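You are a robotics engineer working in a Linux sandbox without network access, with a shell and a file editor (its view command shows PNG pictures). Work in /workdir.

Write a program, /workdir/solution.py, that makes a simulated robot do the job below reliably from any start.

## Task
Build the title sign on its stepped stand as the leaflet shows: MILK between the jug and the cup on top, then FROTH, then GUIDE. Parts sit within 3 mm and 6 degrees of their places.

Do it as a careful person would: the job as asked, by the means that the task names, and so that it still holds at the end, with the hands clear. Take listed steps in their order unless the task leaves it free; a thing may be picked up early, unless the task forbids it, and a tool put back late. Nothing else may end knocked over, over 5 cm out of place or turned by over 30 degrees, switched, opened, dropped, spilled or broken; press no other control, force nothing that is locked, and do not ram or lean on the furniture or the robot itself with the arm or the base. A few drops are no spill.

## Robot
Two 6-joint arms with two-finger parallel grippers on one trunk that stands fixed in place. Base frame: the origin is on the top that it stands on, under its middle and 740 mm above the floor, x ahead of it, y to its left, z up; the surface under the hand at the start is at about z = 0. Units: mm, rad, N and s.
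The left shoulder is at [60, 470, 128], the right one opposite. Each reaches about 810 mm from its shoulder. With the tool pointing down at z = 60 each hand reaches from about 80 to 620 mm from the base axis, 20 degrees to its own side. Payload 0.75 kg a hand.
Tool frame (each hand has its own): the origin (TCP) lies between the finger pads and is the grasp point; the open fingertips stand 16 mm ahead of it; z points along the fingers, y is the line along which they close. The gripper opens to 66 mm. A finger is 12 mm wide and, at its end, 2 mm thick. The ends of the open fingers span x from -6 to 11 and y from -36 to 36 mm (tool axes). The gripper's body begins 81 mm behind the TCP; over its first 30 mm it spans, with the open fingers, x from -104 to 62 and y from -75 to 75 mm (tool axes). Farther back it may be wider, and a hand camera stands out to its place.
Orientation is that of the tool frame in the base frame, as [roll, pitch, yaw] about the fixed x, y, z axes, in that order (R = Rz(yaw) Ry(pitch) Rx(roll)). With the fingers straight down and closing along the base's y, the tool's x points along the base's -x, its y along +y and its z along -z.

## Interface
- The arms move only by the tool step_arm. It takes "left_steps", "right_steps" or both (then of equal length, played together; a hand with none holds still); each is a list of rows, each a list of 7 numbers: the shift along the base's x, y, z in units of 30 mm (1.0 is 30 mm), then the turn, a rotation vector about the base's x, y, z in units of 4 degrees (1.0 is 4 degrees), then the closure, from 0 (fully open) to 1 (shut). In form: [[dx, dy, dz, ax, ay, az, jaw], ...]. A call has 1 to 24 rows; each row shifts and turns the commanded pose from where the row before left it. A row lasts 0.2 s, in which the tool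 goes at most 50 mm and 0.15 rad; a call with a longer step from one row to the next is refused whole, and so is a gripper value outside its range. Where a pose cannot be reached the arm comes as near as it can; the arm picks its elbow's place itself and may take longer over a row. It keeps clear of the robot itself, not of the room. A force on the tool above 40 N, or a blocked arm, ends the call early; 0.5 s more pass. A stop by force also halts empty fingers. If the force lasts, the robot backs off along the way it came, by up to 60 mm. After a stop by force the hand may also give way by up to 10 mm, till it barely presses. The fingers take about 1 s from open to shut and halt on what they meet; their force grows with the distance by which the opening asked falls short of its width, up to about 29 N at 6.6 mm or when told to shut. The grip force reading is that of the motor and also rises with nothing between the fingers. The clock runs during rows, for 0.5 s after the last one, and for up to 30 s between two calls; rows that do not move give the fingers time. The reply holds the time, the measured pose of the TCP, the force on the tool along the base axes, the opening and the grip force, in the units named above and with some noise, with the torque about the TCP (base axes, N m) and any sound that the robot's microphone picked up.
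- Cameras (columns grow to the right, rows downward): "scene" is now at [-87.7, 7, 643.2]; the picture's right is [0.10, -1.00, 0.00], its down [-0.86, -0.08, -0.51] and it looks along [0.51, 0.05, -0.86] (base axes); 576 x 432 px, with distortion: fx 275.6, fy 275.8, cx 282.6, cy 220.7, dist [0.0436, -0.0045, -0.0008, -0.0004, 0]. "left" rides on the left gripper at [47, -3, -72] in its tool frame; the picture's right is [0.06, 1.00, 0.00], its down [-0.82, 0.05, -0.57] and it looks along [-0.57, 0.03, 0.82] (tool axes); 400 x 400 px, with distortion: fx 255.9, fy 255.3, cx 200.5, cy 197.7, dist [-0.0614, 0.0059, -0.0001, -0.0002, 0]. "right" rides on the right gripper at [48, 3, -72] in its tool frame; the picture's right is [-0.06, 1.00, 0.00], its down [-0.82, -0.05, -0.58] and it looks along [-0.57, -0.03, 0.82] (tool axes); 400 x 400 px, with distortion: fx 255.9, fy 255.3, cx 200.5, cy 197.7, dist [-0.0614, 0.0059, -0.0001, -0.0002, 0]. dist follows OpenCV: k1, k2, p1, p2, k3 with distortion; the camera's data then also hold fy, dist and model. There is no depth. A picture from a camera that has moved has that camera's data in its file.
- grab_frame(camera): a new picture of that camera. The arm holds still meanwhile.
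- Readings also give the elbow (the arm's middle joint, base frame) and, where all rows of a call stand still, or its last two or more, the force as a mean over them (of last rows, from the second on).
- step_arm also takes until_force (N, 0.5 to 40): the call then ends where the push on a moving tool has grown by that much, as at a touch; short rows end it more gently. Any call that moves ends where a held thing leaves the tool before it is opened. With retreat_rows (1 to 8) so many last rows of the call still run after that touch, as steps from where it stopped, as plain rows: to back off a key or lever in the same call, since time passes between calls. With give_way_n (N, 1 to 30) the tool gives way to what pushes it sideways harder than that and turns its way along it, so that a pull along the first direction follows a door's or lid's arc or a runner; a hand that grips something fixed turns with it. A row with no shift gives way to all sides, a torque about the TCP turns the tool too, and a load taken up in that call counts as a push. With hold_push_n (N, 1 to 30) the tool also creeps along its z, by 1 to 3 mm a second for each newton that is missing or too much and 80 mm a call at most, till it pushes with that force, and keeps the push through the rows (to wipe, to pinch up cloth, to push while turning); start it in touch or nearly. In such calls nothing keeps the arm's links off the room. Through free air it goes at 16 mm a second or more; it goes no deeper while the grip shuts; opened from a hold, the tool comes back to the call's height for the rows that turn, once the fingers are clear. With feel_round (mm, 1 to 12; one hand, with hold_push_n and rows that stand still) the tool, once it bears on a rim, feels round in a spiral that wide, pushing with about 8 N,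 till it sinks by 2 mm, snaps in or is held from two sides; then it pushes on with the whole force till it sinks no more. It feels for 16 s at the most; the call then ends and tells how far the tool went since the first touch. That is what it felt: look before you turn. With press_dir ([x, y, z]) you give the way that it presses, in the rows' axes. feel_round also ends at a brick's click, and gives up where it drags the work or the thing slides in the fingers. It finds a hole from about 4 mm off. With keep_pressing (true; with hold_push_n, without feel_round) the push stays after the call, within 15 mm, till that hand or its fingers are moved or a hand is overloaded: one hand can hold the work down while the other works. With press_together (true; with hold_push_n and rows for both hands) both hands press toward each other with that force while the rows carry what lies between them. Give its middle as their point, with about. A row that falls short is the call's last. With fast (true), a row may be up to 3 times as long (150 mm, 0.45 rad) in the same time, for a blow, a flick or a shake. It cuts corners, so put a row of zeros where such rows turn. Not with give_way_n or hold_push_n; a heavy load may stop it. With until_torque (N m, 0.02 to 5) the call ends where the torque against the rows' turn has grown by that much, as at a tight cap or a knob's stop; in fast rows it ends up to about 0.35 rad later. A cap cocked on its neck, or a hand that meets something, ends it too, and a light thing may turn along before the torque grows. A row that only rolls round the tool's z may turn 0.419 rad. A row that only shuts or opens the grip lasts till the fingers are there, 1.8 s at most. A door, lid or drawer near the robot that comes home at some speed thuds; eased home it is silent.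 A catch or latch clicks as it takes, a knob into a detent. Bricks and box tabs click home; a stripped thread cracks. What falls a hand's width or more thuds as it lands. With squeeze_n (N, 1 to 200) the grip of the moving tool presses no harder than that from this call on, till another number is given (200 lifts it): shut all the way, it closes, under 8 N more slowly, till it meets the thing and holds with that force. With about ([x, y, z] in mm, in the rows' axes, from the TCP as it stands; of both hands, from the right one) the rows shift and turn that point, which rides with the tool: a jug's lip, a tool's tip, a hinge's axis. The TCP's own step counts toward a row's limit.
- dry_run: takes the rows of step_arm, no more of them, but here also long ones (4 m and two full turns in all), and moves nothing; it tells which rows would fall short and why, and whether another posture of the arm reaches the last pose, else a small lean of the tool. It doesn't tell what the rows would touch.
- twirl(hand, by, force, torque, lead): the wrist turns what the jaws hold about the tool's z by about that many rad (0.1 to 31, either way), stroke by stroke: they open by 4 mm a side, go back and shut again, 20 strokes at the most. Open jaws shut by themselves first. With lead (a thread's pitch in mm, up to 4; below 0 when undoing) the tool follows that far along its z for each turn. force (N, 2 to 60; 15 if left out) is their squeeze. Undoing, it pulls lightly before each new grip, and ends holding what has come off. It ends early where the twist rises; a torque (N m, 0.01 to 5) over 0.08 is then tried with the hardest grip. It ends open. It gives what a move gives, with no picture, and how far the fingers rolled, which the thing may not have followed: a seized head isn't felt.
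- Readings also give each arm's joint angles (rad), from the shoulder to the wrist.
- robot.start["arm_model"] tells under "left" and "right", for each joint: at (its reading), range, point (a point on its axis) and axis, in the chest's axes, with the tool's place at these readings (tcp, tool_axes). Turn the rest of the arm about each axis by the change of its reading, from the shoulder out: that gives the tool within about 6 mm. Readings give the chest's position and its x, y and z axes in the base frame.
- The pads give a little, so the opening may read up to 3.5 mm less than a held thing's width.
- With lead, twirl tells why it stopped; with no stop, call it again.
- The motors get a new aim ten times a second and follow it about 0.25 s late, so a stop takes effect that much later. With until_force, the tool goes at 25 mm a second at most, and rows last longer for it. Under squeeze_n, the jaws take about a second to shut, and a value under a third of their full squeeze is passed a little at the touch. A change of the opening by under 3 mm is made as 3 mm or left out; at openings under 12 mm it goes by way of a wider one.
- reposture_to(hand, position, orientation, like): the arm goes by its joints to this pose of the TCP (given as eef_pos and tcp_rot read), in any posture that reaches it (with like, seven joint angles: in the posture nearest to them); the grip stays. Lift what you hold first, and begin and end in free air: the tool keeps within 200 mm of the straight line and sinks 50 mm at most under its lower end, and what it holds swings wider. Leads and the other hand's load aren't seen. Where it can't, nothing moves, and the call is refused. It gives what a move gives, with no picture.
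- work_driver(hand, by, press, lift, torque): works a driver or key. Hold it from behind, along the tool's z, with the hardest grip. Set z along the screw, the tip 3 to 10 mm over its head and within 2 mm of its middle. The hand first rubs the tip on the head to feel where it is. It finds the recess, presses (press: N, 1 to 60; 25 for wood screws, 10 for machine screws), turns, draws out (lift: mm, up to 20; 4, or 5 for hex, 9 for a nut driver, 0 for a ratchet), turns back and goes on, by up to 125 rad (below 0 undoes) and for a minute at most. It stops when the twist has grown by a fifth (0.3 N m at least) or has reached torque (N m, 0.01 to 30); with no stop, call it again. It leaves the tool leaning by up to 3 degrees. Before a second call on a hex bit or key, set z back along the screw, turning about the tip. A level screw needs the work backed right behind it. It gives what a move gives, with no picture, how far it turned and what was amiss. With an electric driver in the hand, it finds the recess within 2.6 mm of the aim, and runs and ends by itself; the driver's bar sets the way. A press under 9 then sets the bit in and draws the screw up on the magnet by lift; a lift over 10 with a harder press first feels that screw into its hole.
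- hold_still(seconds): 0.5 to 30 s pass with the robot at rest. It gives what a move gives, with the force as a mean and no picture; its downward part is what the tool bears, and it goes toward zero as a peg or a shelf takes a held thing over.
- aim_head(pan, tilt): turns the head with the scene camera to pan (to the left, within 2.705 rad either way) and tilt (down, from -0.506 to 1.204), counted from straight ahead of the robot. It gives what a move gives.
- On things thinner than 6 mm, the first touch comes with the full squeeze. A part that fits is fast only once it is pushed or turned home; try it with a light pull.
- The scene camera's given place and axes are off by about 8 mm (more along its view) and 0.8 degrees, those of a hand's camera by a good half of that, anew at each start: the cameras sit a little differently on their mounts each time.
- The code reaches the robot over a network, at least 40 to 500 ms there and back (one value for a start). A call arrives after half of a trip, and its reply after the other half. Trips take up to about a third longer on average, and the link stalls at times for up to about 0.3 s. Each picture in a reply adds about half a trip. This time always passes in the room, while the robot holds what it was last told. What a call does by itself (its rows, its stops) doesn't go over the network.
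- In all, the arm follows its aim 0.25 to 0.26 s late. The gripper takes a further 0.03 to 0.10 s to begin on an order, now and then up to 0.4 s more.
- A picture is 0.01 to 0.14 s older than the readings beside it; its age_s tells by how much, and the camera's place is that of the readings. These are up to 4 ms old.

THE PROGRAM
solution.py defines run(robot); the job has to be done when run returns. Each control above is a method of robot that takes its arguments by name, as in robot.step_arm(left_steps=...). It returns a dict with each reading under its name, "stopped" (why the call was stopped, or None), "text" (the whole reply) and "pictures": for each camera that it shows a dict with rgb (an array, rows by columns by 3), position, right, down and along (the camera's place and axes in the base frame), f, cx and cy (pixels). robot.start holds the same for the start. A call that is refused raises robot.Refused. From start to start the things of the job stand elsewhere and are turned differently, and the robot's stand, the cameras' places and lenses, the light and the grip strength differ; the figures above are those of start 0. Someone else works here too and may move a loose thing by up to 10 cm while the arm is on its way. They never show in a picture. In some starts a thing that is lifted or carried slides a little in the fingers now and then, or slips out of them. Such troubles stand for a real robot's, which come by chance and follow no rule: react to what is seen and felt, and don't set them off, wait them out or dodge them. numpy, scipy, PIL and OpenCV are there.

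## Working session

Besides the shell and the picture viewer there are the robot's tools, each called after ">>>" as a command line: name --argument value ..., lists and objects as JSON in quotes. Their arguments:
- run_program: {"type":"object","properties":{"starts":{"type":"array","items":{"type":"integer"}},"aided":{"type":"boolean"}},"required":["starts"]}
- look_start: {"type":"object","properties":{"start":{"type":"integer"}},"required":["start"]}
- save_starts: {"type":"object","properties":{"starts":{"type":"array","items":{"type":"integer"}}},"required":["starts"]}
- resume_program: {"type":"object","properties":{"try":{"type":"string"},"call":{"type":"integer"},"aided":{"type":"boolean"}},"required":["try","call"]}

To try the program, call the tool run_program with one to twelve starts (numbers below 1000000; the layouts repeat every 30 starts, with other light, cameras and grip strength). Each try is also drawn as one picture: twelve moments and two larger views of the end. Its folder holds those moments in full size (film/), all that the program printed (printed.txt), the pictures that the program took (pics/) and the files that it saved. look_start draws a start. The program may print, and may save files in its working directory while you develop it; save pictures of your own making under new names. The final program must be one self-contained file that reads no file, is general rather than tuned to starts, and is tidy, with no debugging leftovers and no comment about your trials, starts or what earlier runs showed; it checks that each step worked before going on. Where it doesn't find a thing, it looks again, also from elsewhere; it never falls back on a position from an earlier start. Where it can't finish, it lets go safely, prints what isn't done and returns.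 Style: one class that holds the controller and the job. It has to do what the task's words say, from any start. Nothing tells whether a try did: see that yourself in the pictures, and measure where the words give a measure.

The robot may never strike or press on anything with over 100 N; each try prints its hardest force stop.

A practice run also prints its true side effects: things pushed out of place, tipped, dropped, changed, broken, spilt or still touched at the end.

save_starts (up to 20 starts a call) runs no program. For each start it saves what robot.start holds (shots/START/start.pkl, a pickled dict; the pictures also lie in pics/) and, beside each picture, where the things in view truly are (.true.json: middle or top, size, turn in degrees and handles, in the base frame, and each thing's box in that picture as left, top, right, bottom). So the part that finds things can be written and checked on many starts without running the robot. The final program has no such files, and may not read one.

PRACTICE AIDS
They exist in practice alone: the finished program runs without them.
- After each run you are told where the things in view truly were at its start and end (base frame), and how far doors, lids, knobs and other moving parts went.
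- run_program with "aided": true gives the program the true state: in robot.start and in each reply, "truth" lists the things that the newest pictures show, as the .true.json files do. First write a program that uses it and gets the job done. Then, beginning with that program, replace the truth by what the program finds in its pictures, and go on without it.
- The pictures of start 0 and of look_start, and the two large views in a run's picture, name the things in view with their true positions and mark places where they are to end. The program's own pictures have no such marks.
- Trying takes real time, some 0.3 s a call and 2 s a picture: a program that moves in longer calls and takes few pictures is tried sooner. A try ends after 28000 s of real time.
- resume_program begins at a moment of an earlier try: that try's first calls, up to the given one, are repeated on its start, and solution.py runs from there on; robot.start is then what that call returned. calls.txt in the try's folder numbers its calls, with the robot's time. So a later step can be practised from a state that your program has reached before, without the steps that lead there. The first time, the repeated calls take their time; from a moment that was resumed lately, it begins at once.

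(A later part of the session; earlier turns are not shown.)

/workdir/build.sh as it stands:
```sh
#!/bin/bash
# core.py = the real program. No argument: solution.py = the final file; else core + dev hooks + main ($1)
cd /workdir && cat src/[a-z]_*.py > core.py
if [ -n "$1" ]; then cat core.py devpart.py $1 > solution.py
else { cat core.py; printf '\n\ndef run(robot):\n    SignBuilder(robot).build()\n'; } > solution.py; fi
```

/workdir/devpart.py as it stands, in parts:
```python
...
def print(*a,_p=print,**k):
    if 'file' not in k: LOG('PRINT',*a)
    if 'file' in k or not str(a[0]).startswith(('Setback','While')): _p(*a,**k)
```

```bash
cd /workdir && cat src/c_vision.py
```

```text
# ---------------------------------------------------------------- cameras

def brightened(rgb):
    return rgb.astype(np.float32) * float(np.clip(150 / max(np.percentile(rgb.mean(2), 75), 1), 1, 2))


def make_view(picture):
    axes = np.array([picture['right'], picture['down'], picture['along']]).T
    image = brightened(np.ascontiguousarray(picture['rgb']))
    return Record(pose=frame(picture['position'], Rotation.from_matrix(axes).as_matrix()),
                  focal=np.array([picture['f'], picture['fy']]), centre=np.array([picture['cx'], picture['cy']]),
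                  lens=np.array(picture['dist'], float), size=np.array(image.shape[1::-1]),
                  image=image, mask=np.zeros(image.shape[:2], np.uint8), parent=None, edge_maps=None)


def project(view, points, pose=None):
    """Pixels and depths of points."""
    local = apply(inv(view.pose if pose is None else pose), points)
    depth = np.maximum(local[..., 2], 1.0)
    x, y = local[..., 0] / depth, local[..., 1] / depth
    k1, k2, p1, p2 = view.lens[:4]
    r2 = np.minimum(x * x + y * y, 2.5)
    gain = 1 + r2 * (k1 + k2 * r2)
    u = x * gain + 2 * p1 * x * y + p2 * (r2 + 2 * np.minimum(x * x, 2.5))
    v = y * gain + 2 * p2 * x * y + p1 * (r2 + 2 * np.minimum(y * y, 2.5))
    return np.stack([u, v], -1) * view.focal + view.centre, local[..., 2]


def pixel_rates(view, points, normals):
    """How fast the points' images move along the normals as the points move."""
    local = apply(inv(view.pose), points)
    x, y = local[:, 0] / local[:, 2], local[:, 1] / local[:, 2]
    r2 = x * x + y * y
    k1, k2 = view.lens[:2]
    gain, scaled = 1 + r2 * (k1 + k2 * r2), normals * view.focal
    radial = (scaled[:, 0] * x + scaled[:, 1] * y) * 2 * (k1 + 2 * k2 * r2)
    a, b = scaled[:, 0] * gain + radial * x, scaled[:, 1] * gain + radial * y
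    return np.c_[a, b, -a * x - b * y] / local[:, 2:] @ view.pose[:3, :3].T


def on_plane(view, pixels, height):
    """Where the rays through pixels meet a level plane."""
    matrix = np.diag(np.r_[view.focal, 1])
    matrix[:2, 2] = view.centre
    flat = cv2.undistortPoints(np.array(pixels, float).reshape(-1, 1, 2), matrix, view.lens)
    rays = np.c_[flat[:, 0], np.ones(len(flat))] @ view.pose[:3, :3].T
    eye = view.pose[:3, 3]
    return eye + rays * ((height - eye[2]) / np.minimum(rays[:, 2:], -1e-3))


def in_sight(view, pixels, depths, margin=4):
    ok = (depths > 15) & ((pixels > margin) & (pixels < view.size - 1 - margin)).all(-1)
    return ok & (pick(view.mask, pixels) == 0)


def pick(image, pixels):
    """The image's values at the nearest pixels."""
    u = np.clip(pixels[..., 0] + 0.5, 0, image.shape[1] - 1).astype(int)
    v = np.clip(pixels[..., 1] + 0.5, 0, image.shape[0] - 1).astype(int)
    return image[v, u]


def hidden(eye, points, things):
    """Which points lie behind any of the things."""
    out = np.zeros(len(points), bool)
    way = unit(points - eye)
    ends = points - 0.8 * way
    for thing in things:
        offset = middle(thing) - eye
        near = np.flatnonzero(offset @ offset - (way @ offset) ** 2 < thing.shape.radius ** 2)
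        if not len(near):
            continue
        back = inv(thing.pose)
        own_eye, own_ends = apply(back, eye), apply(back, ends[near])
        for solid in thing.shape.prisms:
            start = solid.axes @ own_eye
            ray = own_ends @ solid.axes.T - start
            ray[np.abs(ray) < 1e-9] = 1e-9
            ta, tb = (solid.low + 0.02 - start) / ray, (solid.high - 0.02 - start) / ray
            enter = np.maximum(np.minimum(ta, tb).max(1), 0)
            leave = np.minimum(np.maximum(ta, tb).min(1), 1)
            i = np.flatnonzero((enter < leave) & ~out[near])
            if not len(i):
                continue
            p = start[:2] + enter[i, None] * ray[i, :2]
            r = (leave - enter)[i, None] * ray[i, :2]
            side = solid.b - solid.a
            dx, dy = solid.a[:, 0] - p[:, :1], solid.a[:, 1] - p[:, 1:]
            cross = r[:, :1] * side[:, 1] - r[:, 1:] * side[:, 0]
            cross[np.abs(cross) < 1e-12] = 1e-12
            t = (dx * side[:, 1] - dy * side[:, 0]) / cross
            s = (dx * r[:, 1:] - dy * r[:, :1]) / cross
            out[near[i]] = ((t > 0) & (t < 1) & (s >= 0) & (s <= 1)).any(1) | inside(solid, p + r / 2)
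    return out


def image_normals(view, points, ways):
    """Pixels of edge points, the edges' normals there and pixels per mm of edge."""
    pixels = project(view, points)[0]
    along = (project(view, points + 0.5 * ways)[0] - pixels) * 2
    return pixels, unit(along[:, ::-1] * (-1, 1)), norm(along, axis=1)


def visible_edges(view, things, blockers, spacing=3.0):
    """Points on the things' edges that the view should show, a few pixels apart."""
    eye, parts = view.pose[:3, 3], []
    for number, thing in enumerate(things):
        shape = thing.shape
        sight = unit(apply(inv(thing.pose), eye) - shape.points)
        a, b = (shape.normal_a * sight).sum(1), (shape.normal_b * sight).sum(1)
        faces = np.where(shape.kind == SHARP, np.maximum(a, b), np.minimum(a, b)) > 0.02
        points = apply(thing.pose, shape.points)
        i = np.flatnonzero(np.where(shape.kind == ROUNDED, a * b < 0, faces)
                           & in_sight(view, *project(view, points)))
        pixels, normals, scale = image_normals(view, points[i], shape.ways[i] @ thing.pose[:3, :3].T)
        count = np.floor(np.cumsum(np.minimum(scale * shape.span[i] / spacing, 1)))
        keep = np.diff(count, prepend=0) > 0
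        parts.append(np.c_[np.full(len(i), number), shape.points[i], points[i], pixels, normals,
                           (a * b < 0)[i]][keep])
    rows = np.vstack(parts)
    rows = rows[~hidden(eye, rows[:, 4:7], blockers)]
    return Record(owner=rows[:, 0].astype(int), local=rows[:, 1:4], points=rows[:, 4:7],
                  pixels=rows[:, 7:9], normals=rows[:, 9:11], outline=rows[:, 11] > 0)


def find_edges(view, pixels, normals, reach, keep=3):
    """Offsets and strengths of the strongest colour steps along each normal."""
    offsets = steps(reach + 1.5, 0.5)
    sideways = normals[:, ::-1] * (1, -1)
    spots = (pixels[:, None, None] + offsets[:, None, None] * normals[:, None, None]
             + steps(1, 1)[:, None] * sideways[:, None, None])
    spots = spots.reshape(len(pixels), -1, 2).astype(np.float32)
    strip = cv2.remap(view.image, spots[..., 0], spots[..., 1], cv2.INTER_CUBIC,
                      borderMode=cv2.BORDER_REPLICATE).reshape(len(pixels), len(offsets), -1, 3).mean(2)
    slope = norm(strip[:, 4:] + strip[:, 3:-1] - strip[:, 1:-3] - strip[:, :-4], axis=2) / 3
    a, b, c = slope[:, :-2], slope[:, 1:-1], slope[:, 2:]
    peaks = np.where((b >= a) & (b > c), b, 0)
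    places = offsets[3:-3] + np.clip(0.25 * (a - c) / np.minimum(a - 2 * b + c, -1e-6), -0.5, 0.5)
    best = np.argsort(-peaks, 1)[:, :keep]
    return np.take_along_axis(places, best, 1), np.take_along_axis(peaks, best, 1)


def edge_weights(misses, strengths, scale):
    """For each edge point, the weight and the miss of its best matching step."""
    quality = np.clip((strengths - 4) / 16, 0, 1) * np.sqrt(strengths / np.maximum(strengths[:, :1], 1))
    weights = quality / (1 + (misses / scale) ** 2) ** 2
    best = weights.argmax(1)[:, None]
    return np.take_along_axis(weights, best, 1)[:, 0], np.take_along_axis(misses, best, 1)[:, 0]


def agreement(view, things, blockers):
    """For each thing, how well its edges show (0 to 1) and how many points tell."""
    edges = visible_edges(view, things, blockers)
    counts = np.bincount(edges.owner, minlength=len(things))
    if not counts.any():
        return np.zeros(len(things)), counts
    weights = edge_weights(*find_edges(view, edges.pixels, edges.normals, 2.5), 1.2)[0]
    return np.bincount(edges.owner, weights, len(things)) / np.maximum(counts, 1), counts


def fit(view, things, blockers, movers, covariance, reaches, start=None):
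    """Nudges the movers (things, or the view) till the things' edges match the picture.

    Returns the nudges and their covariance; the prior is zero with `covariance`.
    """
    everyone = [view] + list(blockers) + [t for t in things if not among(t, blockers)]
    rest = {id(t): t.pose for t in everyone + list(movers)}
    column = {id(m): 6 * i for i, m in enumerate(movers)}

    def arrange(nudges):
        motions = {id(m): nudge(rest[id(m)], nudges[column[id(m)]:][:6]) @ inv(rest[id(m)])
                   for m in movers}
        for thing in everyone:
            thing.pose = rest[id(thing)]
            for link in ancestry(thing):
                if id(link) in motions:
                    thing.pose = motions[id(link)] @ thing.pose

    prior = normal = inv(covariance)
    nudges = np.zeros(len(prior)) if start is None else start.copy()
    arrange(nudges)
    for reach in reaches:
        edges = visible_edges(view, things, blockers)
        if len(edges.owner) < 5:
            break
        offsets, strengths = find_edges(view, edges.pixels, edges.normals, reach)
        rates = pixel_rates(view, edges.points, edges.normals)
        slopes = np.zeros((len(rates), len(prior)))
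        for number, thing in enumerate(things):
            own = edges.owner == number
            for link, sign in [(view, -1)] + [(link, 1) for link in ancestry(thing)]:
                if id(link) in column:
                    lever = np.cross(edges.points[own] - link.pose[:3, 3], rates[own])
                    slopes[own, column[id(link)]:column[id(link)] + 6] += sign * np.c_[rates[own], lever]
        change = np.zeros(len(prior))
        for round_ in range(6):
            scale = max(0.5, reach * 0.6 ** (round_ + 1))
            weights, misses = edge_weights(offsets - (slopes @ change)[:, None], strengths, scale)
            weighted = slopes.T * (weights / (2 * scale) ** 2)
            normal = prior + weighted @ slopes
            change += np.linalg.solve(normal, weighted @ misses - prior @ (nudges + change))
        nudges += change
        arrange(nudges)
    return nudges, inv(normal)


def edge_maps(view):
    """How much each pixel looks like an edge, for eight directions of its normal."""
    if view.edge_maps is None:
        soft = cv2.GaussianBlur(np.sqrt(view.image + 8), (0, 0), 1.0)
        gx, gy = cv2.Sobel(soft, -1, 1, 0), cv2.Sobel(soft, -1, 0, 1)
        xx, xy, yy = (gx * gx).sum(2), (gx * gy).sum(2), (gy * gy).sum(2)
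        maps = []
        for angle in np.arange(8) * np.pi / 8:
            c, s = np.cos(angle), np.sin(angle)
            across = np.sqrt(np.maximum(c * c * xx + 2 * c * s * xy + s * s * yy, 0))
            along = np.sqrt(np.maximum(s * s * xx - 2 * c * s * xy + c * c * yy, 0))
            strength = np.tanh(np.maximum(across - 1.5 * along - 0.5, 0) / 4).astype(np.float32)
            strength[view.mask > 0] = 0.15
            strength = cv2.GaussianBlur(strength, (0, 0), 1.5)
            strength[[0, -1]] = strength[:, [0, -1]] = 0.15
            maps.append(strength)
        view.edge_maps = np.stack(maps, -1)
    return view.edge_maps


def edge_support(view, pixels, normals):
    """Mean edge likeness of sets of pixels (sets by points by 2) with the given normals."""
    direction = np.round(np.arctan2(normals[:, 1], normals[:, 0]) / np.pi * 8).astype(int) % 8
    u, v = np.moveaxis(np.clip(pixels + 0.5, 0, view.size - 1).astype(int), -1, 0)
    return edge_maps(view)[v, u, direction].mean(-1)


def camera_guesses(view, things, span, count=4):
    """Likely camera poses, when the picture may be up to `span` pixels off the map."""
    edges = visible_edges(view, things, things, 8)
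    if len(edges.owner) < 10:
        return []
    distance = np.median(project(view, edges.points)[1])
    slides, found = lattice(steps(span, 2), steps(span, 2)), []
    for roll, zoom in product(steps(span / 6, 1.5), steps(span / 450, 0.04)):
        pose = view.pose @ shift(z=zoom * distance) @ turn(z=roll)
        pixels = project(view, edges.points, pose)[0]
        support = edge_support(view, pixels + slides[:, None], edges.normals @ rot((0, 0, roll * DEG))[:2, :2])
        du, dv = slides[support.argmax()] / view.focal / 1.1
        found.append((support.max(), pose @ frame(axes=rot((dv, -du, 0)))))
    return [pose for _, pose in sorted(found, key=lambda item: -item[0])[:count]]


def pose_guesses(view, things, blockers, poses, slides, count=4):
    """The likeliest of the poses of things[0], each with its best slide; the rest ride on it."""
    rest, found = [thing.pose for thing in things], []
    for pose in poses:
        for thing, own in zip(things, rest):
            thing.pose = pose @ inv(rest[0]) @ own
        edges = visible_edges(view, things, things + list(blockers))
        i = np.arange(len(edges.owner))[::len(edges.owner) // 150 + 1]
        if len(i) >= 10:
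            pixels = project(view, edges.points[i] + slides[:, None])[0]
            support = edge_support(view, pixels, edges.normals[i])
            found.append((support.max(), frame(slides[support.argmax()]) @ pose))
    for thing, own in zip(things, rest):
        thing.pose = own
    return [pose for _, pose in sorted(found, key=lambda item: -item[0])[:count]]


# Outline of one finger in the tool frame, with its inner tip at y = 0.
FINGER_LINES = (((-2.8, 0.25, 13), (-24, 6.14, -45), 16), ((0.75, -0.05, 16), (5.75, -0.02, 16), 5),
                ((8.88, 3.7, 12), (14.3, 15.35, -15), 12))
FINGER_TIP = np.array([(-1.75, 0, 16), (8.25, 0, 16), (8.3, 2.2, 16), (14.3, 15.4, -15),
                       (20, 21, -30), (28, 8, -48), (28, 26, -48), (30, 8, -58), (-27, 6.8, -52),
                       (-29, 7.5, -60), (-27, 26, -55), (-10, 20, -20)])
FINGER_ROOT = np.vstack([FINGER_TIP[5:11], lattice((-22, 25), (8, 60), (-72,))])


def camera_mount(view, nominal, opening):
    """The camera's true pose in the tool frame, from the outline of the open fingers."""
    points, ways = [], []
    for side, (number, (start, end, count)) in product((1, -1), enumerate(FINGER_LINES)):
        line = (np.linspace(start, end, count) + (0, opening / 2, 0)) * (1, side, 1)
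        points.append(line)
        ways.append(np.tile(unit(line[1] - line[0]) * (side if number else -side), (count, 1)))
    points, ways = np.vstack(points), np.vstack(ways)
    view.pose = nominal
    normals = image_normals(view, points, ways)[1]
    shade = cv2.GaussianBlur(np.log(view.image.mean(2) + 15), (0, 0), 1.5)
    slope = np.dstack([cv2.Sobel(shade, -1, 1, 0), cv2.Sobel(shade, -1, 0, 1)])
    slides = lattice(steps(14, 1), steps(10, 1), steps(20, 1.5))
    darkening = (pick(slope, project(view, points - slides[:, None])[0]) * normals).sum(-1)
    change = np.r_[slides[darkening.clip(-1, 1).mean(1).argmin()], 0, 0, 0]
    for reach in (4, 2, 2):
        view.pose = nudge(nominal, change)
        pixels, normals, _ = image_normals(view, points, ways)
        offsets, strengths = find_edges(view, pixels, normals, reach, 1)
        ok = (strengths[:, 0] > 10) & in_sight(view, pixels, 100)
        found = (pixels + offsets * normals)[ok]

        def misses(step):
            seen = project(view, points[ok], nudge(nominal, step))[0]
            return np.r_[((seen - found) * normals[ok]).sum(1) / 0.3, step / (5, 5, 8, .01, .01, .01)]

        change = least_squares(misses, change, loss='soft_l1', x_scale='jac').x
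    return nudge(nominal, change)


def mask_hull(view, points, pose=None):
    """Masks the part of the picture that the points' hull covers."""
    between = [points + (point - points) * share for point in points for share in (0.25, 0.5, 1)]
    pixels = project(view, np.vstack(between), pose)[0].clip(-3000, 3000)
    hull = cv2.convexHull(pixels.round().astype(np.int32))
    cv2.fillConvexPoly(view.mask, hull, 1)
    cv2.polylines(view.mask, [hull], True, 1, 6)


def mask_fingers(view, mount, opening):
    for side, part in product((1, -1), (FINGER_TIP, FINGER_ROOT)):
        mask_hull(view, (part + (0, opening / 2, 0)) * (1, side, 1), mount)
```

```bash
cd /workdir && cat src/d_find.py; python -m pyflakes solution.py 2>&1 | head; grep -n "open(\|pickle\|LOG\|truth" solution.py
```

```text
# ---------------------------------------------------------------- finding things

GRID_X, GRID_Y = np.arange(-160, 760, 4.0), np.arange(-800, 800, 4.0)
TINT_BINS = np.arange(-0.34, 0.04, 0.01)
HEAD_AIMS = ((0, 1.05), (-0.6, 1.0), (0.6, 1.0))
# Paint, height and apparent size of the large things as the head sees them.
FOOTPRINTS = {'stand': ('brown', 60, 284, 210), 'rack': ('pale', 25, 188, 115),
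              'rail5': ('tan', 14, 280, 30), 'rail6': ('tan', 14, 280, 30)}
STAND_REACH = 560
LEAST_MATCH = {'stand': 0.38, 'leaflet': 0.5, 'rail6': 0.6, 'rail5': 0.6, 'rack': 0.43}
# A loose piece stands on its tab or lies on either face.
RESTS = (shift(z=TAB), shift(z=THICK / 2) @ turn(x=-90), shift(z=THICK / 2) @ turn(x=90))
PIECE_CENTRE = np.array([0, 0, FOOT + 19.0])
LOOSE = spread(np.eye(4), (3, 3, 0.4), (0.5, 0.5, 5))
IN_RACK = (0.8, 0.7, 0.25), (0.4, 0.4, 2.5)
IN_SLOT = (0.4, 0.4, 0.25), (0.4, 0.4, 1.5)
ON_PEGS = (0.5, 0.5, 0.25), (0.3, 0.1, 0.2)


def tints(view):
    """Each pixel's redness, blueness and brightness, as logarithms."""
    red, green, blue = np.moveaxis(np.log(cv2.GaussianBlur(view.image, (0, 0), 0.7) + 4), 2, 0)
    return np.dstack([red - green, blue - green, green])


def learn_table_tint(camera, view):
    """Gives a view the tint that its camera has most often seen where the table is."""
    pixels, depths = project(view, lattice(np.arange(0, 520, 8), steps(480, 8), [0]))
    seen = pick(tints(view), pixels[in_sight(view, pixels, depths)])
    camera.tally = camera.tally + cv2.GaussianBlur(np.histogram2d(*seen.T[:2], [TINT_BINS] * 2)[0], (0, 0), 2.5)
    view.table_tint = TINT_BINS[list(np.unravel_index(camera.tally.argmax(), camera.tally.shape))]


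def paint_masks(view):
    """Sorts the pixels by colour, judged against the green of the table."""
    tint, table = tints(view), np.r_[view.table_tint, 5.0]
    for _ in range(3):
        near = (tint[..., 2] > 4) & (view.mask == 0) & (norm(tint[..., :2] - table[:2], axis=2) < 0.08)
        if near.sum() > 500:
            table = np.median(tint[near], 0)
    red, blue, light = np.moveaxis(tint - table, 2, 0)
    masks = {'green': (red < 0.09) & (red > -0.17) & (np.abs(blue) < 0.1) & (light > -0.8),
             'blue': (red < -0.05) & (red > -0.45) & (blue > 0.25) & (light > -0.8),
             'pale': (red > 0.075) & (red < 0.25) & (np.abs(blue) < 0.14) & (light > -0.75),
             'warm': (red > 0.25) & (blue < -0.13) & (light > -0.6),
             'brown': (red > 0.25) & (red < 0.6) & (light < -0.55),
             'orange': (red > 0.56) & (blue < -0.36) & (light > -1.3)}
    masks.update(tan=masks['warm'] & (red < 0.52), white=masks['pale'] & (light > -0.4))
    for paint, halo in (('orange', 7), ('tan', 5)):
        masks['white'] &= cv2.dilate(masks[paint].astype(np.uint8), np.ones((halo, halo))) == 0
    return {paint: mask & (view.mask == 0) for paint, mask in masks.items()}


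def silhouettes(view, things, margin=1):
    """The pixels that the things' prisms cover, taken as boxes."""
    mask = np.zeros(view.mask.shape, np.uint8)
    for thing in things:
        for solid in thing.shape.prisms:
            if solid.paint == 'green':
                continue
            corners = lattice(*zip(solid.low, solid.high))
            if thing.kind == 'stand' and solid.paint == 'brown':
                corners = np.array([(u, v, w) for u, v in solid.a for w in (solid.low[2], solid.high[2])])
            pixels, depths = project(view, apply(thing.pose, corners @ solid.axes))
            if (depths > 15).sum() > 2:
                hull = cv2.convexHull(pixels[depths > 15].clip(-3000, 3000).round().astype(np.int32))
                cv2.fillConvexPoly(mask, hull, 1)
    return cv2.dilate(mask, np.ones((2 * margin + 1,) * 2, np.uint8)) > 0


def footprint_matches(view, mask, height, length, width, count):
    """Level poses at which a rectangle of this size is best filled by the mask."""
    pixels, depths = project(view, lattice(GRID_X, GRID_Y, [height]))
    plan = (pick(mask, pixels) & in_sight(view, pixels, depths)).reshape(len(GRID_X), -1).astype(np.float32)
    offsets, yaws, fills = steps(np.hypot(length, width) / 2 + 16, 4), np.arange(-180, 0, 3), []
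    for yaw in yaws:
        local = np.abs(apply(turn(z=-yaw), lattice(offsets, offsets, [0]))[:, :2])
        beyond = (local - (length / 2, width / 2)).max(1).reshape(len(offsets), -1)
        body, rim = beyond <= 0, (beyond > 4) & (beyond < 16)
        fills.append(cv2.filter2D(plan, -1, body / body.sum() - 0.6 * rim / rim.sum(),
                                  borderType=cv2.BORDER_CONSTANT))
    best, way, found = np.max(fills, 0), np.argmax(fills, 0), []
    while len(found) < count and best.max() > 0.3:
        i, j = np.unravel_index(best.argmax(), best.shape)
        found.append(level(GRID_X[i], GRID_Y[j], 0, yaws[way[i, j]]))
        local = np.abs(apply(inv(found[-1]), lattice(GRID_X, GRID_Y, [0]))[:, :2])
        best[(local < (length * 0.7, width * 0.8)).all(1).reshape(best.shape)] = 0
    return found


def landing(start, end, things):
    """The place 25 mm short of where the line from start to end first meets a thing."""
    line = np.linspace(start, end, 150)[1:]
    return line[np.r_[hidden(start, line, things)[:-1], True].argmax()] - 25 * unit(end - start)


def sightings(view, things):
    """Each patch of a piece's colour that the things don't explain, the likeliest first.

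    A likely patch has sharp edges, a piece's size and bare table all round it.
    """
    masks, found, light = paint_masks(view), [], view.image.mean(2)
    for rack in [silhouettes(view, [thing], 2) for thing in things if thing.kind == 'rack']:
        if rack.any():
            masks['white'] &= ~rack | (light > 1.2 * np.percentile(light[rack], 60))
    fixtures = silhouettes(view, [thing for thing in things if thing.kind in FOOTPRINTS], 2)
    explained = silhouettes(view, [thing for thing in things if thing.kind not in FOOTPRINTS], 2)
    plain = np.maximum(masks['green'], 0.4 * fixtures)
    contrast = cv2.morphologyEx(cv2.GaussianBlur(np.log(view.image + 10), (0, 0), 0.8), cv2.MORPH_GRADIENT,
                                np.ones((5, 5))).max(2)
    # Under a sheen, orange looks much like wood.
    for paint, mask in (('white', masks['white']), ('orange', masks['orange'] | masks['warm'] & ~fixtures)):
        joined = cv2.morphologyEx((mask & ~explained).astype(np.uint8), cv2.MORPH_CLOSE, np.ones((3, 3)))
        count, labels, stats, middles = cv2.connectedComponentsWithStats(joined)
        for i in np.flatnonzero(stats[1:, 4] > 3) + 1:
            place = landing(view.pose[:3, 3], on_plane(view, middles[i], 0)[0], things)
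            scale = norm(place - view.pose[:3, 3]) / view.focal[0]
            area, extent = stats[i, 4] * scale ** 2, stats[i, 2:4].max() * scale
            if not 100 < area < 4000 or extent > 105 or not within_reach(place):
                continue
            patch = (labels == i).astype(np.uint8)
            rim, body = patch > cv2.erode(patch, np.ones((3, 3))), patch > 0
            if np.median(contrast[rim]) < 0.2 or area < 300 and fixtures[body].mean() > 0.5:
                continue
            ring = cv2.dilate(patch, np.ones((11, 11))) > cv2.dilate(patch, np.ones((5, 5)))
            merit = 2 * plain[ring].mean() + min(area / 600, 1) - 1
            if paint == 'orange':
                merit += min(4 * masks['orange'][body].mean(), 1) - 0.5
            found.append(Record(paint=paint, place=place, pixel=middles[i], merit=merit))
    return sorted(found, key=lambda sighting: -sighting.merit)


def within_reach(place):
    nearest = min(norm((place - shoulder(side))[:2]) for side in SIDES.values())
    return place[0] > -120 and abs(place[1]) < 680 and 115 < nearest < 720 and norm(place[:2]) > 65


def clutter_heights(view, known):
    """For each cell of the table, how tall something unknown standing there could be."""
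    masks = paint_masks(view)
    bare = (masks['green'] | masks['blue'] | known).astype(np.uint8)
    bare = cv2.morphologyEx(bare, cv2.MORPH_CLOSE, np.ones((6, 6)))
    cells = lattice(GRID_X, GRID_Y, [0])
    heights, covered = np.zeros(len(cells)), np.arange(len(cells))
    for height in range(0, 300, 10):
        pixels, depths = project(view, cells[covered] + (0, 0, height))
        covered = covered[(pick(bare, pixels) == 0) & in_sight(view, pixels, depths)]
        heights[covered] += 10
    return cv2.dilate(heights.reshape(len(GRID_X), -1), np.ones((5, 5)))


def cell_values(grid, points):
    return pick(grid, (points[:, 1::-1] - (GRID_Y[0], GRID_X[0])) / 4)


def best_fit(view, thing, blockers, guesses, doubt, reaches=(4, 2, 2)):
    """Fits one thing from each guess; returns the best evidence, score and pose."""
    best = -np.inf, 0.0, thing.pose
    for guess in guesses:
        thing.pose = guess
        fit(view, [thing], blockers + [thing], [thing], doubt, reaches)
        (score,), (count,) = agreement(view, [thing], blockers + [thing])
        if (score - 0.4) * count > best[0] and count > 5:
            best = (score - 0.4) * count, score * count / (count + 5), thing.pose
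    return best


def level_slides(reach, step):
    return lattice(steps(reach, step), steps(reach, step), [0])


@lru_cache(maxsize=None)
def all_rests(kind):
    """The usual rests of a piece, and those on the sides and the top of its outline."""
    points, rests = SHAPES[kind].points, list(RESTS)
    hull = cv2.approxPolyDP(cv2.convexHull(points[:, ::2].astype(np.float32)), 0.1, True)[:, 0]
    for ends in zip(hull, np.roll(hull, -1, 0)):
        way = unit(ends[1] - ends[0])
        first, last = (np.array(ends) - points[:, ::2].mean(0)) @ way
        if first < 2 and last > -2 and last - first > 6 and max(ends[0][1], ends[1][1]) > 1 - TAB:
            tilt = turn(y=np.arctan2(way[1], way[0]) / DEG)
            rests.append(shift(z=-apply(tilt, points)[:, 2].min()) @ tilt)
    return rests


def resting_guesses(view, thing, blockers, pixel):
    """Likely poses of a piece that rests on the table and shows at this pixel."""
    guesses = []
    for rest in all_rests(thing.kind):
        centre = apply(rest, PIECE_CENTRE)
        place = on_plane(view, pixel, centre[2])[0]
        poses = [frame(place) @ turn(z=yaw) @ frame(-centre) @ rest for yaw in range(0, 360, 10)]
        thing.pose = poses[0]
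        guesses += pose_guesses(view, [thing], blockers, poses, level_slides(22, 2), 3)
    return guesses


def tumbled_guesses(view, thing, others, place):
    """Likely poses of a piece that lies anyhow, near this place."""
    pieces = silhouettes(view, [other for other in others if other.kind in GLYPHS])
    spare = Record(**{**vars(view), 'mask': view.mask | pieces, 'edge_maps': None})
    sight, found = unit(place - view.pose[:3, 3]), []
    across = unit(np.cross(view.pose[:3, 1], sight))
    axes = frame(place, np.c_[across, np.cross(sight, across), sight])
    slides = level_slides(18, 1.8) @ axes[:3, :3].T
    pixel_slides = project(view, place + slides)[0] - project(view, place)[0]
    for tilt in range(8, 180, 15):
        for yaw in np.arange(0, 360, 15 / np.sin(tilt * DEG)):
            thing.pose = axes @ turn(x=tilt) @ turn(z=yaw) @ frame(-PIECE_CENTRE)
            edges, options = visible_edges(view, [thing], [thing], 4), []
            for roll in range(0, 360, 10) if len(edges.owner) > 10 else ():
                spin = axes @ turn(z=roll) @ inv(axes)
                support = edge_support(spare, project(view, apply(spin, edges.points))[0] + pixel_slides[:, None],
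                                       edges.normals @ rot((0, 0, -roll * DEG))[:2, :2])
                options.append(((support.max() - 0.12) * len(edges.owner) ** 0.5,
                                frame(slides[support.argmax()]) @ spin @ thing.pose))
            found += sorted(options, key=lambda item: -item[0])[:2]
    return [pose for _, pose in sorted(found, key=lambda item: -item[0])[:40]]


def free_doubt(view, pose):
    """What one picture leaves open about a piece that may lie anyhow."""
    sight = unit(pose[:3, 3] - view.pose[:3, 3])
    return spread(pose, 3, 8) + np.pad(np.outer(sight, sight) * 15 ** 2, (0, 3))


def fallen_rail(view, kind, things):
    """Fits a rail that lies at any height and slant; returns the evidence, score and pose."""
    rail, guesses = make_thing(kind, np.eye(4)), []
    mask = paint_masks(view)['tan'] & ~silhouettes(view, [thing for thing in things if is_rail(thing)])
    flats = [shift(z=height) @ flat for height in (30, 75, 120)
             for flat in footprint_matches(view, mask, height, 260, 24, 6) if flat[0, 3] > 0]
    for flat, roll in product(flats, range(-60, 91, 30)):
        hinge, poses = unit(np.cross(flat[:3, 0], (flat - view.pose)[:3, 3])), []
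        for slant, yaw in product(steps(32, 8), steps(3, 1.5)):
            along = rot(UP * yaw * DEG) @ rot(hinge * slant * DEG) @ flat[:3, 0]
            across = unit(np.cross(UP, along))
            poses.append(frame(flat[:3, 3], np.c_[along, across, np.cross(along, across)])
                         @ turn(x=roll) @ frame(-rail.shape.middle))
        slides = lattice(steps(39, 3), steps(15, 2.5), [0]) @ flat[:3, :3].T
        guesses += pose_guesses(view, [rail], [], poses, slides, 3)
    return best_fit(view, rail, things, guesses, spread(np.eye(4), 15, 8), (5, 3, 2, 2))


def rail_in_depth(view, rail, others, head_view):
    """The best pose for a rail in a second view; the head's view leaves its distance and roll open."""
    centre, sight = rail.pose @ frame(rail.shape.middle), unit(middle(rail) - head_view.pose[:3, 3])
    flat = level(*centre[:3, 3], heading(centre))
    slides, guesses = lattice(steps(12, 2), steps(20, 1), [0]) @ flat[:3, :3].T, [rail.pose]
    for roll in range(-60, 91, 30):
        poses = [frame(distance * sight) @ flat @ turn(y=slant) @ turn(x=roll) @ frame(-rail.shape.middle)
                 for distance, slant in product(steps(36, 4), steps(6, 3))]
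        guesses += pose_guesses(view, [rail], others, poses, slides, 3)
    return best_fit(view, rail, others, guesses, spread(np.eye(4), 6, 5), (5, 3, 2, 2))[2]


def cross_fit(views, thing, blockers, free):
    """Fits a piece that was found in the first view to all views; returns evidence and scores."""
    blockers, doubt = blockers + [thing], free_doubt(views[0], thing.pose) if free else LOOSE
    if free:
        slides = np.outer(steps(40, 1.5), unit(middle(thing) - views[0].pose[:3, 3]))
        thing.pose = (pose_guesses(views[-1], [thing], [], [thing.pose], slides) or [thing.pose])[0]
    for view in views[::-1] * 2:
        doubt = inv(inv(4 * fit(view, [thing], blockers, [thing], doubt, (4, 2, 2))[1]) + inv(doubt))
    scores, counts = np.array([agreement(view, [thing], blockers) for view in views])[..., 0].T
    return (scores - 0.35) @ counts, scores * counts / (counts + 5)
python3.13: No module named pyflakes
```

```bash
cd /workdir && ./build.sh && cp solution.py tmp/solution_034.py && rm -rf tmp/src_034 && cp -r src tmp/src_034 && python -c "import solution; print('ok')" && tail -5 solution.py && md5sum solution.py
```

```text
ok
        print('Not in place: ' + ', '.join(undone) if undone else 'The sign is built.')


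def run(robot):
    SignBuilder(robot).build()
75e8a2950d3836a9dab9d33b6f16a59e  solution.py
```

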